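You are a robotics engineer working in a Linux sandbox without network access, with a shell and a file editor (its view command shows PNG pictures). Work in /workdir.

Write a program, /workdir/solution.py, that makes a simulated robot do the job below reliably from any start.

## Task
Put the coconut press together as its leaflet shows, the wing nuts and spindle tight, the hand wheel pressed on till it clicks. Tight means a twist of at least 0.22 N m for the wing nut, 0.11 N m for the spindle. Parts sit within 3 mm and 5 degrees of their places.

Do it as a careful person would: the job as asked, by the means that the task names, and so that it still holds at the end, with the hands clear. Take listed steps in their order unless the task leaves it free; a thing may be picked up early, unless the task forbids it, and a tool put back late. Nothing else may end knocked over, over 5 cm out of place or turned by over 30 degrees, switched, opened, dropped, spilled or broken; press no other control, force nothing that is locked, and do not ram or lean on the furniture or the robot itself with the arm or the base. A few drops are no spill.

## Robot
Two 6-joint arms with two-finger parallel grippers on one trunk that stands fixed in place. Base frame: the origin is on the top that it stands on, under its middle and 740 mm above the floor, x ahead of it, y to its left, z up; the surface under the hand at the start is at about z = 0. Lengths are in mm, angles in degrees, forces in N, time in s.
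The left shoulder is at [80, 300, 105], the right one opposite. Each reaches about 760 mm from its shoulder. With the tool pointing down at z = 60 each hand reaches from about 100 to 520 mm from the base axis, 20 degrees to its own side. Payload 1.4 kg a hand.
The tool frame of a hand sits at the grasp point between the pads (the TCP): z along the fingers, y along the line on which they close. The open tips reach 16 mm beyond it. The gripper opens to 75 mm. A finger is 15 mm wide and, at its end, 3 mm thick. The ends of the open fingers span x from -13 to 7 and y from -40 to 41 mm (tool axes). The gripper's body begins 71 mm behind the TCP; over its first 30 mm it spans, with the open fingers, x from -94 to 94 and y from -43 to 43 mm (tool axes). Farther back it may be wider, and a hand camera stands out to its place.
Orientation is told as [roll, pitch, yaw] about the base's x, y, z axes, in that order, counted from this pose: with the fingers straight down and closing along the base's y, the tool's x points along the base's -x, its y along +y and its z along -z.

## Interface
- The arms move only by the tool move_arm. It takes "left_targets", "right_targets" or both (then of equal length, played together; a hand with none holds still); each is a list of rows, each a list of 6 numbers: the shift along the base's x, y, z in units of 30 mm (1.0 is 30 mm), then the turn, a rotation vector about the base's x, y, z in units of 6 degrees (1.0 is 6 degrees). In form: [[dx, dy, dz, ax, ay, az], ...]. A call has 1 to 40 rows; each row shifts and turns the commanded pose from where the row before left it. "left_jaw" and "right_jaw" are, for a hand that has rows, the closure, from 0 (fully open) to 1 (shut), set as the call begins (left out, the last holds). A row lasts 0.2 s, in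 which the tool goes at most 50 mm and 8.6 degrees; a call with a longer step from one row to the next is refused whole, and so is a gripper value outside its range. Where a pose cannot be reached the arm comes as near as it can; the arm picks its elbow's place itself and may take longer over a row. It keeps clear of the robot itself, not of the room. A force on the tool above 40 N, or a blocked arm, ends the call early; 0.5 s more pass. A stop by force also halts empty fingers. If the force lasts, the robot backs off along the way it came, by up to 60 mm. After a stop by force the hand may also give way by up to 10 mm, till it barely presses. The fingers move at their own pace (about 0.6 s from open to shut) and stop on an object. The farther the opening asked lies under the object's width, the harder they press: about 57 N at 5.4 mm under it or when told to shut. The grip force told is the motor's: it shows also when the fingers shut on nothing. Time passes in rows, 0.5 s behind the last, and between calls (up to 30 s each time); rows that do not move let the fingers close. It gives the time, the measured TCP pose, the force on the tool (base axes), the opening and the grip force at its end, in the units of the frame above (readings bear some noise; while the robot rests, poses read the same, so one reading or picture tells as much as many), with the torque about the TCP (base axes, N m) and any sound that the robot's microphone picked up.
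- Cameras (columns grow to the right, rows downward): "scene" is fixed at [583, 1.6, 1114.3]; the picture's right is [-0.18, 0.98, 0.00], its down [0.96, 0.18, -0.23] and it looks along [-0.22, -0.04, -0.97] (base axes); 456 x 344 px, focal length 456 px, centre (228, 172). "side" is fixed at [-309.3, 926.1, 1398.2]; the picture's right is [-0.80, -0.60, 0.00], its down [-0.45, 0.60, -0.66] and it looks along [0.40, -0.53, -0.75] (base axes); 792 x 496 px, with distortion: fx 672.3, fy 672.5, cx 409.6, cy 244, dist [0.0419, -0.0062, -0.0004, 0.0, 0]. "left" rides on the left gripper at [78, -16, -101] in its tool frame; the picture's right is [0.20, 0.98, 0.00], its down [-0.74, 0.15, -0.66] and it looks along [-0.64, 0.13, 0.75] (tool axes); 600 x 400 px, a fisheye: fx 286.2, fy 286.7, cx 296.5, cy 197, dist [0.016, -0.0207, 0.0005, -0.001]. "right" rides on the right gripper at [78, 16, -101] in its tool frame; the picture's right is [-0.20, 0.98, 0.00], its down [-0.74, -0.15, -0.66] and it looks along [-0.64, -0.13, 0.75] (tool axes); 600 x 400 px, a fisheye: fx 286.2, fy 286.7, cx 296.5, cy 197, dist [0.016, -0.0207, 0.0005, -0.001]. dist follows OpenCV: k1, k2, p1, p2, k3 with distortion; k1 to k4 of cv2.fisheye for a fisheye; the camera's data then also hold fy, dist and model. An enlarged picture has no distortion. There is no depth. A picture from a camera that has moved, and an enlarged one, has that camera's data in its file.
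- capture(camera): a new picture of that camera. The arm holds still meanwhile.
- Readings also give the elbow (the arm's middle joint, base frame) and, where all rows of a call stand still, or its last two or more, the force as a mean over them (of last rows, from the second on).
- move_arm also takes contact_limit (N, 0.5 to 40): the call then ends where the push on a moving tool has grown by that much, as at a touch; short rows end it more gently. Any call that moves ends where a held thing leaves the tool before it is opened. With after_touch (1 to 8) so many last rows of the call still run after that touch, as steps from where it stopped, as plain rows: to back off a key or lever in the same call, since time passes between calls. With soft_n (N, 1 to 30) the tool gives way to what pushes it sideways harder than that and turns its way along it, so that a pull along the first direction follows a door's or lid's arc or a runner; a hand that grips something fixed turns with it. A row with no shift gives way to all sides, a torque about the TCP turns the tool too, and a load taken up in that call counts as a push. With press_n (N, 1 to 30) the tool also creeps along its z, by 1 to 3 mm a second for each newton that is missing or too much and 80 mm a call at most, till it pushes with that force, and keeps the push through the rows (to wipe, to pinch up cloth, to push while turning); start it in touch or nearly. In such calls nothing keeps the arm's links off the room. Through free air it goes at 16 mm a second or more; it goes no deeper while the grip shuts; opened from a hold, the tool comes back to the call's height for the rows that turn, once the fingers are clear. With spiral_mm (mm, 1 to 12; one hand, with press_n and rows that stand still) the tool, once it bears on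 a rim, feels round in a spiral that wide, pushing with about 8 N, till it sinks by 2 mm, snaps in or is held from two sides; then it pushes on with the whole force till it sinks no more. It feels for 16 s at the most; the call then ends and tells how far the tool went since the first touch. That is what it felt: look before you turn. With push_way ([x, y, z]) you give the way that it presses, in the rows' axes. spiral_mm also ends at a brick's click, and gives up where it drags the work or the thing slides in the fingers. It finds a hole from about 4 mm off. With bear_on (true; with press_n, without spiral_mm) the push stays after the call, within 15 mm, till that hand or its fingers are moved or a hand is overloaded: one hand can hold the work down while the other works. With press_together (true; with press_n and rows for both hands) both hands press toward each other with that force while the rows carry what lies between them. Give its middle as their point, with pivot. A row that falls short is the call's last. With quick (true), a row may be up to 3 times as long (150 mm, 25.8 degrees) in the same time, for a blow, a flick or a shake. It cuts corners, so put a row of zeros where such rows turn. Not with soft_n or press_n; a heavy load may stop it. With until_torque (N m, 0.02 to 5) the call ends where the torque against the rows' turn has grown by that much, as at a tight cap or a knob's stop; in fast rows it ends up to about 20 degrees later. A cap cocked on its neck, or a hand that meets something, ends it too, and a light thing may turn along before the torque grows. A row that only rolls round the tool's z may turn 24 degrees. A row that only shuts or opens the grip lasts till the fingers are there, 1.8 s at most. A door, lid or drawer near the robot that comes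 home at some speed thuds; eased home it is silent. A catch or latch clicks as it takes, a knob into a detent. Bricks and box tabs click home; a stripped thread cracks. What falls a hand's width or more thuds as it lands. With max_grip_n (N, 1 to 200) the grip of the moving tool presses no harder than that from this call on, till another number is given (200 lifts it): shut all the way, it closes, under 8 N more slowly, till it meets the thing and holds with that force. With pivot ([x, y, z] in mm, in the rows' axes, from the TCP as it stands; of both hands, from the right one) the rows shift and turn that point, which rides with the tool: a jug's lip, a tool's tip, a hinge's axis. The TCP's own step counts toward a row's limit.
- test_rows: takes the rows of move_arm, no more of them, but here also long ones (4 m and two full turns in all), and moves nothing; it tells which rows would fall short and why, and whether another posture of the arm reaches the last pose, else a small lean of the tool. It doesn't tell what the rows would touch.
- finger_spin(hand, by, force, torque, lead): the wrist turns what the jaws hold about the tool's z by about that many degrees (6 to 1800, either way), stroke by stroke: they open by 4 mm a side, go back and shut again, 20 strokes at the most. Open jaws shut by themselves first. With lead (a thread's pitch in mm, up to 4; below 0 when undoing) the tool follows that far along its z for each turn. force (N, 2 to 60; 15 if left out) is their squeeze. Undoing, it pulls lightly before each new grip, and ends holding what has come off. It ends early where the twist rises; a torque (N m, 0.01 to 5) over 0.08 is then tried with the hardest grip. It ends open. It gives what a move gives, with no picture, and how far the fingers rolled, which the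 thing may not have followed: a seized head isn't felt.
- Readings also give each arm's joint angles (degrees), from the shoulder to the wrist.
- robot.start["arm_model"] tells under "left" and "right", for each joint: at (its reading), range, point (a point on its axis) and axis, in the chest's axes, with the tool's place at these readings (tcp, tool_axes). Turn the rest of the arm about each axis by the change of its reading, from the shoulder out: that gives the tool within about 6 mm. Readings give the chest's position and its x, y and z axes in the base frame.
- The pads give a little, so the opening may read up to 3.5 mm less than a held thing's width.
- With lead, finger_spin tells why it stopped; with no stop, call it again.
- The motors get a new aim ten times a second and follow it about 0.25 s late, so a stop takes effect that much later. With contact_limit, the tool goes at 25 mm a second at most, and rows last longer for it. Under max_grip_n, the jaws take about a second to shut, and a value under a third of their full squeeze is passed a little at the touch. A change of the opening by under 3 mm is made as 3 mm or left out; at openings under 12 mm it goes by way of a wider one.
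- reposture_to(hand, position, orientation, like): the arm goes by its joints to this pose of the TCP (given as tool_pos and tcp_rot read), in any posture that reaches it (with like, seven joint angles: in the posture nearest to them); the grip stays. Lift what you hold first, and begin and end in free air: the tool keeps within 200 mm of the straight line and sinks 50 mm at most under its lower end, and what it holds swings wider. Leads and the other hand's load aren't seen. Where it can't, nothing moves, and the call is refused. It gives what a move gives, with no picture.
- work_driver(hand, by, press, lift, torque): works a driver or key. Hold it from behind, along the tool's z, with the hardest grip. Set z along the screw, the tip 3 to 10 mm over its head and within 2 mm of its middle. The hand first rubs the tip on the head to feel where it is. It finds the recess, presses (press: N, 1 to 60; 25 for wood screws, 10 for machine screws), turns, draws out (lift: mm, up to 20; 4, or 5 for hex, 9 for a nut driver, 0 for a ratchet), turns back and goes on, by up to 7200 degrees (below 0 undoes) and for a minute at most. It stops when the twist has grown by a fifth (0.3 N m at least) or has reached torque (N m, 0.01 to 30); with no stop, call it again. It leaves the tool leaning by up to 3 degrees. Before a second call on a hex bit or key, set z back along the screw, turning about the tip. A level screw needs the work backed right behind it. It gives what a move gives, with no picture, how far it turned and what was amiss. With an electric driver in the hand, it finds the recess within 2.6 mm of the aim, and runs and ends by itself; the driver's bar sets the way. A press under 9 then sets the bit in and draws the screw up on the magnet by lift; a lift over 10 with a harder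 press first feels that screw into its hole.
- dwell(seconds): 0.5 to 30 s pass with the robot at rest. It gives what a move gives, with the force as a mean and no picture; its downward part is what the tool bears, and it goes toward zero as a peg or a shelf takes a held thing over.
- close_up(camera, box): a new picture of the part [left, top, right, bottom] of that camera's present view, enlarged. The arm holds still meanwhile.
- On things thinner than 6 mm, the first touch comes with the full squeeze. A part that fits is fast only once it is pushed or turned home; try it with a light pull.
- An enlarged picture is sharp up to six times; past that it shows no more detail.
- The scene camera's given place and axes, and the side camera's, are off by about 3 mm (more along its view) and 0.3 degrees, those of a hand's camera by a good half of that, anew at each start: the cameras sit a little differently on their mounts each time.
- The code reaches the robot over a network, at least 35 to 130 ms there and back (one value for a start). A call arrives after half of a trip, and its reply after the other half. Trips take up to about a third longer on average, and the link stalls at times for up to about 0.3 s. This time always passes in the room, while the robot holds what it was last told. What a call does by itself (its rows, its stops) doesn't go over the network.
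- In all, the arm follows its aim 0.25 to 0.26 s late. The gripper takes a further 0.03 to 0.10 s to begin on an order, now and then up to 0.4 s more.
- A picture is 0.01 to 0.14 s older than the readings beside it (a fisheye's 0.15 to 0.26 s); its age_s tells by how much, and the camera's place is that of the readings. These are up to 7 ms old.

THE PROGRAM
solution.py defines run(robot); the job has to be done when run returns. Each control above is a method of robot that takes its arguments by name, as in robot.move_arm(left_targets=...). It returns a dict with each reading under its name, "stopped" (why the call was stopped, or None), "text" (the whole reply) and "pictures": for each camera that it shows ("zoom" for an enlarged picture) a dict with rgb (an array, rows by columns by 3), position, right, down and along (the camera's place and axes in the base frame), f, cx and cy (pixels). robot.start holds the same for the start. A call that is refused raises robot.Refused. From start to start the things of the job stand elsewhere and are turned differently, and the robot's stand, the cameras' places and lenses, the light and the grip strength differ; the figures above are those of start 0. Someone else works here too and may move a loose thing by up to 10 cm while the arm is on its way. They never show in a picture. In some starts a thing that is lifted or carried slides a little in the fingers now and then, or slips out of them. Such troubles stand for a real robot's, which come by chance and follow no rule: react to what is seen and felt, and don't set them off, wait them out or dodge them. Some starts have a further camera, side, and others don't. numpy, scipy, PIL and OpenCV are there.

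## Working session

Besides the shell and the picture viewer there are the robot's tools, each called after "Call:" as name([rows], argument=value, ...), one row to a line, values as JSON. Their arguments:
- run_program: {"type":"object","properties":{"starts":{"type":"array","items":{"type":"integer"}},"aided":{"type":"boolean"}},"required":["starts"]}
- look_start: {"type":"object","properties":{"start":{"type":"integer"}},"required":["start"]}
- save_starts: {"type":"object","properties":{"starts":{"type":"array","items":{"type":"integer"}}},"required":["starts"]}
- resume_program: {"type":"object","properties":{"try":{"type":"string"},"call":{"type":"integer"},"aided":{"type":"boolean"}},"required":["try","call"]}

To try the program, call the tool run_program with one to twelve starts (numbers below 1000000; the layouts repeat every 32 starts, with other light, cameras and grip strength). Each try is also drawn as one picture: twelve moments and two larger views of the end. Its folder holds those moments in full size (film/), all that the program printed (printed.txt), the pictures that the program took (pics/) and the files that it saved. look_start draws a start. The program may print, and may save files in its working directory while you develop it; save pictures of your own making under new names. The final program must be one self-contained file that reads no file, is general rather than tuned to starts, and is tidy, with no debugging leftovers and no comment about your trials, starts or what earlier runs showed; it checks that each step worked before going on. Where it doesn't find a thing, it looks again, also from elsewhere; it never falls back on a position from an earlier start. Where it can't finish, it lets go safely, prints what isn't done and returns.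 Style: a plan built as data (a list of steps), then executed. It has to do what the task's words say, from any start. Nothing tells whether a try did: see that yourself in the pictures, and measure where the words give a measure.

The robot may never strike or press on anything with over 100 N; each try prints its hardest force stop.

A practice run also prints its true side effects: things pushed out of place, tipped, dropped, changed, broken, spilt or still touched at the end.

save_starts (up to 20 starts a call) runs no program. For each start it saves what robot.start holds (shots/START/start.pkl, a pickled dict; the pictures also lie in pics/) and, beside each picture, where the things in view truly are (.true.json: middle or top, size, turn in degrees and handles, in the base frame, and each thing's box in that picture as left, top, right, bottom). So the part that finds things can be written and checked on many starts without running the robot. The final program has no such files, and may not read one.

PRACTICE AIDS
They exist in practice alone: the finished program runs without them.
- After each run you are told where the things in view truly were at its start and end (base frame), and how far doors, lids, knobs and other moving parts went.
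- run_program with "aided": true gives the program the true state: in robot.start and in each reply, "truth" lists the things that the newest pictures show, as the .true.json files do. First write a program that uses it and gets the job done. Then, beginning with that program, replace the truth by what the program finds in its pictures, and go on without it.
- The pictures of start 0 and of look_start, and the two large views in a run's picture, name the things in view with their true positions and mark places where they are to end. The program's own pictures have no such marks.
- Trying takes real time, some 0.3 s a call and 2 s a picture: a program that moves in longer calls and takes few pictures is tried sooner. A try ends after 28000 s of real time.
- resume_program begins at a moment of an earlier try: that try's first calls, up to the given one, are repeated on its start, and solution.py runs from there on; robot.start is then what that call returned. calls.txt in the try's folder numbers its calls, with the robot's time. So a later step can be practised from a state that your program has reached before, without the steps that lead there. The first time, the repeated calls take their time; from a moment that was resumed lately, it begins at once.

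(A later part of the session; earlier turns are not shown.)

Call:
run_program(starts=[196,197,198,199,200,201,202,203,204,205,206,207], aided=false)

```text
start 196: the program ran to its end; ended at 1549 s after 976 calls; force stops 0; side effects: none; picture: runs/043_start196/film.png
truly, at the start (base frame, mm): press stand middle [341.0, -133.0, 91.0], turned -93.0 degrees; drip pan middle [178.0, 89.0, 10.0], turned -87.0 degrees; sieve disc middle [237.0, 240.0, 11.0], turned 87.0 degrees; pulp bag middle [532.0, 278.0, 33.0], turned 36.0 degrees; press cylinder middle [359.0, 111.0, 44.0], turned -115.0 degrees; piston middle [359.0, -433.0, 23.0], turned -175.0 degrees; crossbar middle [593.0, -439.0, 11.0], turned -92.0 degrees; enamel beaker middle [410.0, -331.0, 19.0], turned 180.0 degrees; wing nut middle [297.0, -530.0, 12.0], turned -95.0 degrees; wing nut middle [378.0, -518.0, 12.0], turned -8.0 degrees; spindle middle [254.0, -302.0, 12.0], turned -116.0 degrees; hand wheel middle [85.0, -472.0, 13.0], turned -68.0 degrees; locking peg middle [460.0, 425.0, 46.0], turned 90.0 degrees; spindle block middle [260.0, -410.0, 14.0], turned 90.0 degrees; cross divider middle [290.0, 416.0, 35.0], turned 0.0 degrees; locking peg middle [460.0, 475.0, 46.0], turned 90.0 degrees
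truly, at the end (base frame, mm): press stand middle [341.0, -133.0, 91.0], turned -93.0 degrees; drip pan middle [352.0, -133.0, 62.0], turned -93.0 degrees; sieve disc middle [369.0, -133.0, 67.0], turned -88.0 degrees; pulp bag middle [368.0, -134.0, 94.0], turned -4.0 degrees; press cylinder middle [368.0, -133.0, 100.0], turned -135.0 degrees; piston middle [368.0, -134.0, 130.0], turned 174.0 degrees; crossbar middle [369.0, -135.0, 167.0], turned -93.0 degrees; enamel beaker middle [265.0, -129.0, 27.0], turned 71.0 degrees; wing nut middle [373.0, -44.0, 180.0], turned 40.0 degrees; wing nut middle [363.0, -224.0, 180.0], turned 27.0 degrees; spindle middle [369.0, -135.0, 193.0], turned -109.0 degrees; hand wheel middle [369.0, -135.0, 233.0], turned 111.0 degrees; cross divider middle [290.0, 542.0, 35.0], turned 0.0 degrees; cross divider middle [290.0, 500.0, 35.0], turned 0.0 degrees; end wall middle [290.0, 584.0, 35.0], turned 0.0 degrees; end wall middle [290.0, 458.0, 35.0], turned 0.0 degrees
truly, parts that move: floor fan vanes turns from 0 (shut) to 180 (open) degrees: 0 at the start, 0 to 0 on the way, 0 at the end
sieve: the arm was stopped: stopped in row 25 (right hand): the held thing left the tool; the commanded pose is now the measured one
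crossbar: things are not as they were at the crossbar
The press is put together.

start 197: the program ran to its end; ended at 1477 s after 957 calls; force stops 0; side effects: none; picture: runs/043_start197/film.png
truly, at the start (base frame, mm): press stand middle [332.0, 38.0, 91.0], turned 96.0 degrees; drip pan middle [301.0, 251.0, 10.0], turned -89.0 degrees; sieve disc middle [227.0, 443.0, 11.0], turned 172.0 degrees; pulp bag middle [405.0, 445.0, 33.0], turned 171.0 degrees; press cylinder middle [490.0, 291.0, 44.0], turned -86.0 degrees; piston middle [208.0, -171.0, 23.0], turned 95.0 degrees; crossbar middle [496.0, -201.0, 11.0], turned -90.0 degrees; enamel beaker middle [350.0, -137.0, 19.0], turned 5.0 degrees; wing nut middle [387.0, -275.0, 12.0], turned 87.0 degrees; wing nut middle [469.0, -349.0, 12.0], turned 116.0 degrees; spindle middle [599.0, -207.0, 12.0], turned 1.0 degrees; hand wheel middle [323.0, -364.0, 13.0], turned -175.0 degrees; spindle block middle [310.0, -260.0, 14.0], turned 90.0 degrees; cross divider middle [340.0, 566.0, 35.0], turned 0.0 degrees; locking peg middle [510.0, 575.0, 46.0], turned 90.0 degrees; press leaflet middle [644.0, 75.0, 133.0], turned -90.0 degrees
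truly, at the end (base frame, mm): press stand middle [332.0, 38.0, 91.0], turned 96.0 degrees; drip pan middle [321.0, 37.0, 62.0], turned 95.0 degrees; sieve disc middle [305.0, 36.0, 67.0], turned -166.0 degrees; pulp bag middle [305.0, 36.0, 94.0], turned 100.0 degrees; press cylinder middle [305.0, 36.0, 100.0], turned -111.0 degrees; piston middle [305.0, 35.0, 130.0], turned -167.0 degrees; crossbar middle [305.0, 36.0, 167.0], turned -84.0 degrees; enamel beaker middle [408.0, 46.0, 27.0], turned 11.0 degrees; wing nut middle [314.0, -54.0, 180.0], turned 48.0 degrees; wing nut middle [297.0, 125.0, 180.0], turned -102.0 degrees; spindle middle [305.0, 36.0, 193.0], turned -99.0 degrees; hand wheel middle [305.0, 36.0, 233.0], turned -122.0 degrees; spindle block middle [310.0, -260.0, 14.0], turned 90.0 degrees; cross divider middle [340.0, 566.0, 35.0], turned 0.0 degrees; end wall middle [340.0, 608.0, 35.0], turned 0.0 degrees; floor fan vanes middle [268.0, -682.0, 250.0], turned to 0.0 degrees (shut 0.0, open 180.0)
truly, parts that move: floor fan vanes turns from 0 (shut) to 180 (open) degrees: 0 at the start, 0 to 0 on the way, 0 at the end
sieve: the arm was stopped: stopped in row 7 (left hand): the held thing left the tool; the commanded pose is now the measured one
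cylinder: things are not as they were at the cylinder
The press is put together.

start 198: the program ran to its end; ended at 1397 s after 896 calls; force stops 0; side effects: none; picture: runs/043_start198/film.png
truly, at the start (base frame, mm): press stand middle [319.0, 37.0, 91.0], turned -100.0 degrees; drip pan middle [269.0, 265.0, 10.0], turned -90.0 degrees; sieve disc middle [256.0, 436.0, 11.0], turned 130.0 degrees; pulp bag middle [389.0, 412.0, 33.0], turned 118.0 degrees; press cylinder middle [424.0, 270.0, 44.0], turned -101.0 degrees; piston middle [243.0, -168.0, 23.0], turned -88.0 degrees; crossbar middle [480.0, -230.0, 11.0], turned -90.0 degrees; enamel beaker middle [381.0, -157.0, 19.0], turned -136.0 degrees; wing nut middle [152.0, -148.0, 12.0], turned -178.0 degrees; wing nut middle [413.0, -294.0, 12.0], turned 0.0 degrees; spindle middle [344.0, -340.0, 12.0], turned -49.0 degrees; hand wheel middle [191.0, -376.0, 13.0], turned -113.0 degrees; spindle block middle [260.0, -260.0, 14.0], turned 90.0 degrees; press leaflet middle [594.0, 75.0, 133.0], turned -90.0 degrees; locking peg middle [460.0, 575.0, 46.0], turned 90.0 degrees; cross divider middle [290.0, 566.0, 35.0], turned 0.0 degrees
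truly, at the end (base frame, mm): press stand middle [319.0, 37.0, 91.0], turned -100.0 degrees; drip pan middle [328.0, 36.0, 62.0], turned -101.0 degrees; sieve disc middle [345.0, 34.0, 67.0], turned 44.0 degrees; pulp bag middle [345.0, 33.0, 94.0], turned 62.0 degrees; press cylinder middle [345.0, 33.0, 100.0], turned -77.0 degrees; piston middle [344.0, 33.0, 130.0], turned -83.0 degrees; crossbar middle [345.0, 33.0, 167.0], turned -100.0 degrees; enamel beaker middle [243.0, 51.0, 27.0], turned 124.0 degrees; wing nut middle [329.0, -56.0, 180.0], turned -115.0 degrees; wing nut middle [360.0, 121.0, 180.0], turned 48.0 degrees; spindle middle [345.0, 33.0, 193.0], turned -87.0 degrees; hand wheel middle [345.0, 33.0, 233.0], turned -6.0 degrees; cross divider middle [290.0, 566.0, 35.0], turned 0.0 degrees; spindle block middle [260.0, -260.0, 14.0], turned 90.0 degrees; end wall middle [290.0, 608.0, 35.0], turned 0.0 degrees; cross divider middle [290.0, 650.0, 35.0], turned 0.0 degrees
truly, parts that move: floor fan vanes turns from 0 (shut) to 180 (open) degrees: 0 at the start, 0 to 0 on the way, 0 at the end
The press is put together.

start 199: the program ran to its end; ended at 1395 s after 900 calls; force stops 0; side effects: none; picture: runs/043_start199/film.png
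truly, at the start (base frame, mm): press stand middle [356.0, -253.0, 91.0], turned 101.0 degrees; drip pan middle [322.0, -31.0, 10.0], turned -91.0 degrees; sieve disc middle [309.0, 145.0, 11.0], turned 175.0 degrees; pulp bag middle [423.0, 166.0, 33.0], turned 175.0 degrees; press cylinder middle [474.0, -22.0, 44.0], turned -85.0 degrees; piston middle [113.0, -465.0, 23.0], turned 44.0 degrees; crossbar middle [576.0, -578.0, 11.0], turned -127.0 degrees; enamel beaker middle [349.0, -462.0, 19.0], turned -130.0 degrees; wing nut middle [448.0, -457.0, 12.0], turned -160.0 degrees; wing nut middle [214.0, -598.0, 12.0], turned -112.0 degrees; spindle middle [150.0, -579.0, 12.0], turned -2.0 degrees; hand wheel middle [445.0, -614.0, 13.0], turned 117.0 degrees; end wall middle [340.0, 308.0, 35.0], turned 0.0 degrees; cross divider middle [340.0, 266.0, 35.0], turned 0.0 degrees; cross divider middle [340.0, 350.0, 35.0], turned 0.0 degrees; locking peg middle [510.0, 275.0, 46.0], turned 90.0 degrees
truly, at the end (base frame, mm): press stand middle [356.0, -253.0, 91.0], turned 101.0 degrees; drip pan middle [346.0, -254.0, 62.0], turned 101.0 degrees; sieve disc middle [331.0, -258.0, 67.0], turned 126.0 degrees; pulp bag middle [330.0, -258.0, 94.0], turned 111.0 degrees; press cylinder middle [331.0, -257.0, 100.0], turned -92.0 degrees; piston middle [330.0, -257.0, 130.0], turned 41.0 degrees; crossbar middle [331.0, -258.0, 167.0], turned -79.0 degrees; enamel beaker middle [431.0, -238.0, 27.0], turned -119.0 degrees; wing nut middle [347.0, -346.0, 180.0], turned 177.0 degrees; wing nut middle [313.0, -169.0, 180.0], turned 27.0 degrees; spindle middle [331.0, -258.0, 193.0], turned -140.0 degrees; hand wheel middle [331.0, -258.0, 233.0], turned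 -130.0 degrees; end wall middle [340.0, 434.0, 35.0], turned 0.0 degrees; press leaflet middle [644.0, -225.0, 133.0], turned -90.0 degrees; cross divider middle [340.0, 392.0, 35.0], turned 0.0 degrees; cross divider middle [340.0, 350.0, 35.0], turned 0.0 degrees
truly, parts that move: floor fan vanes turns from 0 (shut) to 180 (open) degrees: 0 at the start, 0 to 0 on the way, 0 at the end
The press is put together.

start 200: the program ran to its end; ended at 1613 s after 1100 calls; force stops 0; side effects: none; picture: runs/043_start200/film.png
truly, at the start (base frame, mm): press stand middle [412.0, -47.0, 91.0], turned -85.0 degrees; drip pan middle [269.0, 198.0, 10.0], turned -84.0 degrees; sieve disc middle [282.0, 362.0, 11.0], turned 81.0 degrees; pulp bag middle [479.0, 291.0, 33.0], turned -77.0 degrees; press cylinder middle [463.0, 156.0, 44.0], turned -92.0 degrees; piston middle [205.0, -181.0, 23.0], turned -79.0 degrees; crossbar middle [528.0, -368.0, 11.0], turned 169.0 degrees; enamel beaker middle [535.0, -470.0, 19.0], turned -179.0 degrees; wing nut middle [166.0, -323.0, 12.0], turned -11.0 degrees; wing nut middle [401.0, -231.0, 12.0], turned 111.0 degrees; spindle middle [480.0, -280.0, 12.0], turned -103.0 degrees; hand wheel middle [398.0, -470.0, 13.0], turned 47.0 degrees; spindle block middle [310.0, -360.0, 14.0], turned 90.0 degrees; cross divider middle [340.0, 466.0, 35.0], turned 0.0 degrees; locking peg middle [510.0, 475.0, 46.0], turned 90.0 degrees; end wall middle [340.0, 508.0, 35.0], turned 0.0 degrees
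truly, at the end (base frame, mm): press stand middle [412.0, -47.0, 91.0], turned -85.0 degrees; drip pan middle [424.0, -46.0, 62.0], turned -86.0 degrees; sieve disc middle [439.0, -44.0, 67.0], turned -18.0 degrees; pulp bag middle [439.0, -45.0, 94.0], turned -119.0 degrees; press cylinder middle [439.0, -46.0, 100.0], turned -69.0 degrees; piston middle [439.0, -45.0, 130.0], turned -136.0 degrees; crossbar middle [438.0, -45.0, 167.0], turned -85.0 degrees; enamel beaker middle [336.0, -53.0, 27.0], turned -159.0 degrees; wing nut middle [431.0, 44.0, 180.0], turned 138.0 degrees; wing nut middle [446.0, -135.0, 180.0], turned 33.0 degrees; spindle middle [438.0, -45.0, 193.0], turned -161.0 degrees; hand wheel middle [438.0, -45.0, 233.0], turned 52.0 degrees; end wall middle [340.0, 508.0, 35.0], turned 0.0 degrees; cross divider middle [340.0, 550.0, 35.0], turned 0.0 degrees; spindle block middle [310.0, -360.0, 14.0], turned 90.0 degrees; cross divider middle [340.0, 466.0, 35.0], turned 0.0 degrees
truly, parts that move: floor fan vanes turns from 0 (shut) to 180 (open) degrees: 0 at the start, 0 to 0 on the way, 0 at the end
pan: the pan does not sit right
spindle: the right arm fell short
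spindle: the right arm fell short
The press is put together.

start 201: the program ran to its end; ended at 1428 s after 972 calls; force stops 0; side effects: none; picture: runs/043_start201/film.png
truly, at the start (base frame, mm): press stand middle [338.0, -273.0, 91.0], turned -93.0 degrees; drip pan middle [277.0, -62.0, 10.0], turned -83.0 degrees; sieve disc middle [156.0, 97.0, 11.0], turned 36.0 degrees; pulp bag middle [504.0, 122.0, 33.0], turned -92.0 degrees; press cylinder middle [363.0, 93.0, 44.0], turned -89.0 degrees; piston middle [409.0, -506.0, 23.0], turned 89.0 degrees; crossbar middle [516.0, -517.0, 11.0], turned -90.0 degrees; enamel beaker middle [242.0, -465.0, 19.0], turned -35.0 degrees; wing nut middle [651.0, -466.0, 12.0], turned 28.0 degrees; wing nut middle [395.0, -594.0, 12.0], turned -35.0 degrees; spindle middle [145.0, -531.0, 12.0], turned -180.0 degrees; hand wheel middle [313.0, -682.0, 13.0], turned -162.0 degrees; end wall middle [340.0, 308.0, 35.0], turned 0.0 degrees; cross divider middle [340.0, 266.0, 35.0], turned 0.0 degrees; cross divider middle [340.0, 350.0, 35.0], turned 0.0 degrees; locking peg middle [510.0, 275.0, 46.0], turned 90.0 degrees
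truly, at the end (base frame, mm): press stand middle [338.0, -273.0, 91.0], turned -93.0 degrees; drip pan middle [348.0, -274.0, 62.0], turned -93.0 degrees; sieve disc middle [365.0, -275.0, 67.0], turned -104.0 degrees; pulp bag middle [365.0, -275.0, 94.0], turned 175.0 degrees; press cylinder middle [364.0, -275.0, 100.0], turned -144.0 degrees; piston middle [364.0, -275.0, 130.0], turned 58.0 degrees; crossbar middle [364.0, -274.0, 167.0], turned -93.0 degrees; enamel beaker middle [261.0, -269.0, 27.0], turned -62.0 degrees; wing nut middle [360.0, -364.0, 180.0], turned 0.0 degrees; wing nut middle [369.0, -184.0, 180.0], turned 28.0 degrees; spindle middle [364.0, -274.0, 193.0], turned 177.0 degrees; hand wheel middle [364.0, -274.0, 233.0], turned -163.0 degrees; end wall middle [340.0, 434.0, 35.0], turned 0.0 degrees; cross divider middle [340.0, 392.0, 35.0], turned 0.0 degrees; press leaflet middle [618.0, -178.0, 133.0], turned -94.0 degrees; cross divider middle [340.0, 350.0, 35.0], turned 0.0 degrees
truly, parts that move: floor fan vanes turns from 0 (shut) to 180 (open) degrees: 0 at the start, 0 to 0 on the way, 0 at the end
The press is put together.

start 202: the program ran to its end; ended at 1445 s after 936 calls; force stops 0; side effects: none; picture: runs/043_start202/film.png
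truly, at the start (base frame, mm): press stand middle [333.0, -149.0, 91.0], turned -11.0 degrees; drip pan middle [319.0, 65.0, 10.0], turned -90.0 degrees; sieve disc middle [152.0, 191.0, 11.0], turned -53.0 degrees; pulp bag middle [504.0, 271.0, 33.0], turned -173.0 degrees; press cylinder middle [465.0, 123.0, 44.0], turned -91.0 degrees; piston middle [263.0, -351.0, 23.0], turned -109.0 degrees; crossbar middle [580.0, -455.0, 11.0], turned -52.0 degrees; enamel beaker middle [419.0, -439.0, 19.0], turned 5.0 degrees; wing nut middle [578.0, -577.0, 12.0], turned 179.0 degrees; wing nut middle [424.0, -311.0, 12.0], turned 163.0 degrees; spindle middle [190.0, -546.0, 12.0], turned 178.0 degrees; hand wheel middle [397.0, -525.0, 13.0], turned -124.0 degrees; cross divider middle [340.0, 366.0, 35.0], turned 0.0 degrees; locking peg middle [510.0, 375.0, 46.0], turned 90.0 degrees; end wall middle [340.0, 408.0, 35.0], turned 0.0 degrees; locking peg middle [510.0, 425.0, 46.0], turned 90.0 degrees
truly, at the end (base frame, mm): press stand middle [332.0, -149.0, 91.0], turned -11.0 degrees; drip pan middle [335.0, -139.0, 62.0], turned -11.0 degrees; pulp bag middle [338.0, -122.0, 94.0], turned 135.0 degrees; press cylinder middle [337.0, -123.0, 100.0], turned -82.0 degrees; piston middle [338.0, -122.0, 130.0], turned -120.0 degrees; crossbar middle [338.0, -123.0, 167.0], turned -11.0 degrees; enamel beaker middle [317.0, -224.0, 27.0], turned 74.0 degrees; wing nut middle [426.0, -140.0, 180.0], turned -161.0 degrees; wing nut middle [249.0, -106.0, 180.0], turned -153.0 degrees; spindle middle [338.0, -123.0, 193.0], turned -86.0 degrees; hand wheel middle [338.0, -123.0, 233.0], turned -118.0 degrees; end wall middle [340.0, 534.0, 35.0], turned 0.0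 degrees; cross divider middle [340.0, 492.0, 35.0], turned 0.0 degrees; cross divider middle [340.0, 450.0, 35.0], turned 0.0 degrees; spindle block middle [310.0, -460.0, 14.0], turned 90.0 degrees; end wall middle [340.0, 408.0, 35.0], turned 0.0 degrees
truly, parts that move: floor fan vanes turns from 0 (shut) to 180 (open) degrees: 0 at the start, 0 to 0 on the way, 0 at the end
first nut: out of reach
The press is put together.

start 203: the program ran to its end; ended at 1586 s after 1064 calls; force stops 0; side effects: none; picture: runs/043_start203/film.png
truly, at the start (base frame, mm): press stand middle [367.0, -256.0, 91.0], turned -89.0 degrees; drip pan middle [217.0, -50.0, 10.0], turned -85.0 degrees; sieve disc middle [253.0, 157.0, 11.0], turned -2.0 degrees; pulp bag middle [414.0, 152.0, 33.0], turned -10.0 degrees; press cylinder middle [510.0, 13.0, 44.0], turned 169.0 degrees; piston middle [121.0, -475.0, 23.0], turned 44.0 degrees; crossbar middle [474.0, -667.0, 11.0], turned -9.0 degrees; enamel beaker middle [328.0, -445.0, 19.0], turned -142.0 degrees; wing nut middle [437.0, -429.0, 12.0], turned -5.0 degrees; wing nut middle [397.0, -583.0, 12.0], turned 164.0 degrees; spindle middle [176.0, -206.0, 12.0], turned 157.0 degrees; hand wheel middle [642.0, -603.0, 13.0], turned 34.0 degrees; end wall middle [340.0, 308.0, 35.0], turned 0.0 degrees; cross divider middle [340.0, 266.0, 35.0], turned 0.0 degrees; cross divider middle [340.0, 350.0, 35.0], turned 0.0 degrees; locking peg middle [510.0, 275.0, 46.0], turned 90.0 degrees
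truly, at the end (base frame, mm): press stand middle [367.0, -256.0, 91.0], turned -89.0 degrees; drip pan middle [377.0, -257.0, 62.0], turned -89.0 degrees; press cylinder middle [394.0, -256.0, 100.0], turned 100.0 degrees; piston middle [393.0, -256.0, 130.0], turned 49.0 degrees; crossbar middle [394.0, -256.0, 167.0], turned 91.0 degrees; enamel beaker middle [291.0, -257.0, 27.0], turned -138.0 degrees; wing nut middle [395.0, -346.0, 180.0], turned -28.0 degrees; wing nut middle [392.0, -166.0, 180.0], turned -164.0 degrees; spindle middle [394.0, -256.0, 193.0], turned 165.0 degrees; hand wheel middle [394.0, -256.0, 233.0], turned 10.0 degrees; press leaflet middle [608.0, -290.0, 133.0], turned -89.0 degrees; end wall middle [340.0, 434.0, 35.0], turned 0.0 degrees; cross divider middle [340.0, 392.0, 35.0], turned 0.0 degrees; cross divider middle [340.0, 350.0, 35.0], turned 0.0 degrees; grooved board middle [375.0, 655.0, 23.0], turned -90.0 degrees
wheel: things are not as they were at the wheel
wheel: the arm was stopped: stopped in row 5 (right hand): the held thing left the tool; the commanded pose is now the measured one
The press is put together.

start 204: the program ran to its end; ended at 1764 s after 1075 calls; force stops 0; side effects: none; picture: runs/043_start204/film.png
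truly, at the start (base frame, mm): press stand middle [238.0, 5.0, 91.0], turned -3.0 degrees; drip pan middle [269.0, 226.0, 10.0], turned -102.0 degrees; sieve disc middle [230.0, 384.0, 11.0], turned -109.0 degrees; pulp bag middle [505.0, 365.0, 33.0], turned -60.0 degrees; press cylinder middle [437.0, 177.0, 44.0], turned -81.0 degrees; piston middle [169.0, -189.0, 23.0], turned -147.0 degrees; crossbar middle [545.0, -327.0, 11.0], turned 44.0 degrees; enamel beaker middle [376.0, -223.0, 19.0], turned 37.0 degrees; wing nut middle [375.0, -309.0, 12.0], turned 103.0 degrees; wing nut middle [284.0, -222.0, 12.0], turned -120.0 degrees; spindle middle [394.0, -411.0, 12.0], turned 131.0 degrees; hand wheel middle [185.0, -314.0, 13.0], turned 179.0 degrees; spindle block middle [260.0, -310.0, 14.0], turned 90.0 degrees; locking peg middle [460.0, 525.0, 46.0], turned 90.0 degrees; cross divider middle [290.0, 516.0, 35.0], turned 0.0 degrees; locking peg middle [460.0, 575.0, 46.0], turned 90.0 degrees
truly, at the end (base frame, mm): press stand middle [237.0, 6.0, 91.0], turned -3.0 degrees; drip pan middle [238.0, 17.0, 62.0], turned -3.0 degrees; pulp bag middle [238.0, 32.0, 94.0], turned -109.0 degrees; press cylinder middle [239.0, 33.0, 100.0], turned -17.0 degrees; piston middle [238.0, 33.0, 130.0], turned -143.0 degrees; crossbar middle [239.0, 32.0, 167.0], turned -3.0 degrees; enamel beaker middle [233.0, -70.0, 27.0], turned 111.0 degrees; wing nut middle [329.0, 27.0, 180.0], turned -123.0 degrees; wing nut middle [149.0, 37.0, 180.0], turned -93.0 degrees; spindle middle [239.0, 32.0, 193.0], turned -102.0 degrees; hand wheel middle [239.0, 32.0, 233.0], turned -109.0 degrees; cross divider middle [290.0, 516.0, 35.0], turned 0.0 degrees; end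 wall middle [290.0, 558.0, 35.0], turned 0.0 degrees; cross divider middle [290.0, 600.0, 35.0], turned 0.0 degrees; cross divider middle [290.0, 642.0, 35.0], turned 0.0 degrees; locking peg middle [460.0, 525.0, 46.0], turned 90.0 degrees
cylinder: the arm was stopped: stopped in row 6 (left hand): the held thing left the tool; the commanded pose is now the measured one
piston: the arm was stopped: stopped in row 5 (left hand): the held thing left the tool; the commanded pose is now the measured one
wheel: the arm was stopped: stopped in row 29 (right hand): the arm was blocked (arm near the robot's body); the commanded pose is now the measured one
The press is put together.

start 205: the program ran to its end; ended at 1485 s after 947 calls; force stops 0; side effects: none; picture: runs/043_start205/film.png
truly, at the start (base frame, mm): press stand middle [207.0, -100.0, 91.0], turned -14.0 degrees; drip pan middle [156.0, 129.0, 10.0], turned -82.0 degrees; sieve disc middle [302.0, 300.0, 11.0], turned -70.0 degrees; pulp bag middle [539.0, 224.0, 33.0], turned -34.0 degrees; press cylinder middle [339.0, 113.0, 44.0], turned -98.0 degrees; piston middle [200.0, -305.0, 23.0], turned -90.0 degrees; crossbar middle [398.0, -195.0, 11.0], turned -97.0 degrees; enamel beaker middle [318.0, -319.0, 19.0], turned -35.0 degrees; wing nut middle [70.0, -466.0, 12.0], turned -7.0 degrees; wing nut middle [357.0, -518.0, 12.0], turned 71.0 degrees; spindle middle [314.0, -411.0, 12.0], turned -103.0 degrees; hand wheel middle [468.0, -365.0, 13.0], turned -70.0 degrees; locking peg middle [410.0, 425.0, 46.0], turned 90.0 degrees; locking peg middle [410.0, 475.0, 46.0], turned 90.0 degrees; cross divider middle [240.0, 416.0, 35.0], turned 0.0 degrees; peg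 holder middle [410.0, 500.0, 24.0], turned -90.0 degrees
truly, at the end (base frame, mm): press stand middle [207.0, -100.0, 91.0], turned -14.0 degrees; drip pan middle [209.0, -91.0, 62.0], turned -13.0 degrees; sieve disc middle [213.0, -76.0, 67.0], turned 157.0 degrees; pulp bag middle [213.0, -76.0, 94.0], turned -118.0 degrees; press cylinder middle [213.0, -77.0, 100.0], turned -62.0 degrees; piston middle [212.0, -76.0, 130.0], turned 56.0 degrees; crossbar middle [213.0, -74.0, 167.0], turned -14.0 degrees; enamel beaker middle [188.0, -174.0, 27.0], turned 56.0 degrees; wing nut middle [300.0, -97.0, 180.0], turned 48.0 degrees; wing nut middle [126.0, -53.0, 180.0], turned -103.0 degrees; spindle middle [213.0, -74.0, 193.0], turned -103.0 degrees; hand wheel middle [213.0, -74.0, 233.0], turned -55.0 degrees; locking peg middle [410.0, 525.0, 46.0], turned 90.0 degrees; locking peg middle [410.0, 575.0, 46.0], turned 90.0 degrees; locking peg middle [410.0, 475.0, 46.0], turned 90.0 degrees; cross divider middle [240.0, 542.0, 35.0], turned 0.0 degrees
cylinder: the cylinder does not sit right
The press is put together.

start 206: the program ran to its end; ended at 2015 s after 1286 calls; force stops 0; side effects: none; picture: runs/043_start206/film.png
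truly, at the start (base frame, mm): press stand middle [338.0, 52.0, 91.0], turned -93.0 degrees; drip pan middle [226.0, 288.0, 10.0], turned 95.0 degrees; sieve disc middle [168.0, 456.0, 11.0], turned 62.0 degrees; pulp bag middle [476.0, 451.0, 33.0], turned -124.0 degrees; press cylinder middle [393.0, 302.0, 44.0], turned -102.0 degrees; piston middle [118.0, -102.0, 23.0], turned -112.0 degrees; crossbar middle [592.0, -250.0, 11.0], turned -107.0 degrees; enamel beaker middle [383.0, -133.0, 19.0], turned -89.0 degrees; wing nut middle [337.0, -227.0, 12.0], turned -141.0 degrees; wing nut middle [472.0, -236.0, 12.0], turned 11.0 degrees; spindle middle [129.0, 78.0, 12.0], turned 89.0 degrees; hand wheel middle [146.0, -360.0, 13.0], turned 103.0 degrees; spindle block middle [260.0, -260.0, 14.0], turned 90.0 degrees; press leaflet middle [597.0, 92.0, 133.0], turned -90.0 degrees; locking peg middle [460.0, 575.0, 46.0], turned 90.0 degrees; cross divider middle [290.0, 566.0, 35.0], turned 0.0 degrees
truly, at the end (base frame, mm): press stand middle [338.0, 52.0, 91.0], turned -93.0 degrees; drip pan middle [348.0, 51.0, 62.0], turned -93.0 degrees; sieve disc middle [365.0, 50.0, 67.0], turned -16.0 degrees; pulp bag middle [365.0, 50.0, 94.0], turned -156.0 degrees; press cylinder middle [364.0, 50.0, 100.0], turned -106.0 degrees; piston middle [364.0, 50.0, 130.0], turned 35.0 degrees; crossbar middle [365.0, 50.0, 167.0], turned -93.0 degrees; enamel beaker middle [262.0, 56.0, 27.0], turned -77.0 degrees; wing nut middle [359.0, -39.0, 180.0], turned -149.0 degrees; wing nut middle [369.0, 140.0, 180.0], turned 148.0 degrees; spindle middle [365.0, 50.0, 193.0], turned -168.0 degrees; hand wheel middle [365.0, 50.0, 233.0], turned -67.0 degrees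; cross divider middle [290.0, 566.0, 35.0], turned 0.0 degrees; end wall middle [290.0, 608.0, 35.0], turned 0.0 degrees; cross divider middle [290.0, 650.0, 35.0], turned 0.0 degrees; locking peg middle [460.0, 575.0, 46.0], turned 90.0 degrees
truly, parts that move: floor fan vanes turns from 0 (shut) to 180 (open) degrees: 0 at the start, 0 to 0 on the way, 0 at the end
cylinder: the cylinder does not sit right
wheel: the right arm fell short
wheel: the right arm fell short
The press is put together.

start 207: the program ran to its end; ended at 1452 s after 917 calls; force stops 0; side effects: none; picture: runs/043_start207/film.png
truly, at the start (base frame, mm): press stand middle [314.0, -16.0, 91.0], turned -92.0 degrees; drip pan middle [236.0, 212.0, 10.0], turned 177.0 degrees; sieve disc middle [177.0, 388.0, 11.0], turned -15.0 degrees; pulp bag middle [446.0, 410.0, 33.0], turned -69.0 degrees; press cylinder middle [400.0, 276.0, 44.0], turned 163.0 degrees; piston middle [358.0, -375.0, 23.0], turned -89.0 degrees; crossbar middle [480.0, -280.0, 11.0], turned -90.0 degrees; enamel beaker middle [419.0, -188.0, 19.0], turned -177.0 degrees; wing nut middle [536.0, -246.0, 12.0], turned -166.0 degrees; wing nut middle [49.0, -123.0, 12.0], turned 31.0 degrees; spindle middle [359.0, -290.0, 12.0], turned -129.0 degrees; hand wheel middle [221.0, -394.0, 13.0], turned 2.0 degrees; spindle block middle [260.0, -310.0, 14.0], turned 90.0 degrees; locking peg middle [460.0, 525.0, 46.0], turned 90.0 degrees; cross divider middle [290.0, 516.0, 35.0], turned 0.0 degrees; locking peg middle [460.0, 575.0, 46.0], turned 90.0 degrees
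truly, at the end (base frame, mm): press stand middle [314.0, -16.0, 91.0], turned -92.0 degrees; drip pan middle [324.0, -16.0, 62.0], turned -91.0 degrees; sieve disc middle [340.0, -17.0, 67.0], turned 179.0 degrees; pulp bag middle [341.0, -16.0, 94.0], turned -131.0 degrees; press cylinder middle [341.0, -16.0, 100.0], turned -174.0 degrees; piston middle [341.0, -17.0, 130.0], turned -62.0 degrees; crossbar middle [340.0, -17.0, 167.0], turned -92.0 degrees; enamel beaker middle [238.0, -14.0, 27.0], turned 84.0 degrees; wing nut middle [343.0, 73.0, 180.0], turned -125.0 degrees; wing nut middle [338.0, -107.0, 180.0], turned 26.0 degrees; spindle middle [340.0, -17.0, 193.0], turned -122.0 degrees; hand wheel middle [340.0, -17.0, 233.0], turned 115.0 degrees; cross divider middle [290.0, 516.0, 35.0], turned 0.0 degrees; end wall middle [290.0, 558.0, 35.0], turned 0.0 degrees; cross divider middle [290.0, 600.0, 35.0], turned 0.0 degrees; locking peg middle [460.0, 525.0, 46.0], turned 90.0 degrees
The press is put together.
```

```bash
cd /workdir && ls runs/043_start205 && ls runs/043_start205/film | head -30 && cat runs/043_start205/printed.txt | head; cat dev/off.py | head -50
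```

```text
calls.txt
film
film.png
pics
printed.txt
solution.py
00_0s.png
01_15s.png
02_75s.png
03_131s.png
04_209s.png
05_321s.png
06_526s.png
07_652s.png
08_809s.png
09_997s.png
10_1245s.png
11_1485s.png
cylinder: the cylinder does not sit right
The press is put together.
# offline: load(run,tag) -> Job from a checkpoint
exec(open('/workdir/dev/lib.py').read()); exec(open('/workdir/dev/harness.py').read())
def trace(*a,**k): pass
def load(run,tag): return restore('/workdir/runs/%s/cp_%s.pkl'%(run,tag.replace(' ','_')),None)
def step_of(n): return [s for s in PLAN if s.part==n][0]
def topview(w,focus=None,half=170,extra=(),arm_q=None,scale=None):
    W=w.world; c=np.array([350,0]) if focus is None else np.array(focus[:2]); half=half if focus is not None else 700
    k=scale or 330/half; n=int(2*half*k); im=np.full((n,n,3),255,np.uint8)
    px=lambda p:(np.c_[(c[1]-np.atleast_2d(p)[:,1]),(c[0]-np.atleast_2d(p)[:,0])]*k+n/2).astype(np.int32)
    for m,col in ((W.top,(235,235,235)),(W.bare,(255,235,215))):
        for u,v in px(AREA[m>0]): cv2.rectangle(im,(int(u-2*k),int(v-2*k)),(int(u+2*k),int(v+2*k)),col,-1)
    for shape,pose in W.obstacles()+list(extra):
        for piece in shape.pieces: cv2.polylines(im,[cv2.convexHull(px(apply(pose,piece)))],True,(0,0,0),1)
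    for n_,t in W.things.items():
        if t.known: cv2.putText(im,n_,tuple(int(v) for v in px(t.pose()[:3,3])[0]),0,.4,(0,0,255),1)
    if arm_q:
        for arm,q,gap in arm_q:
            for b in arm.balls(q,gap): cv2.circle(im,tuple(int(v) for v in px(b[:3])[0]),max(int(b[3]*k),1),(0,150,0),1)
    return im
```

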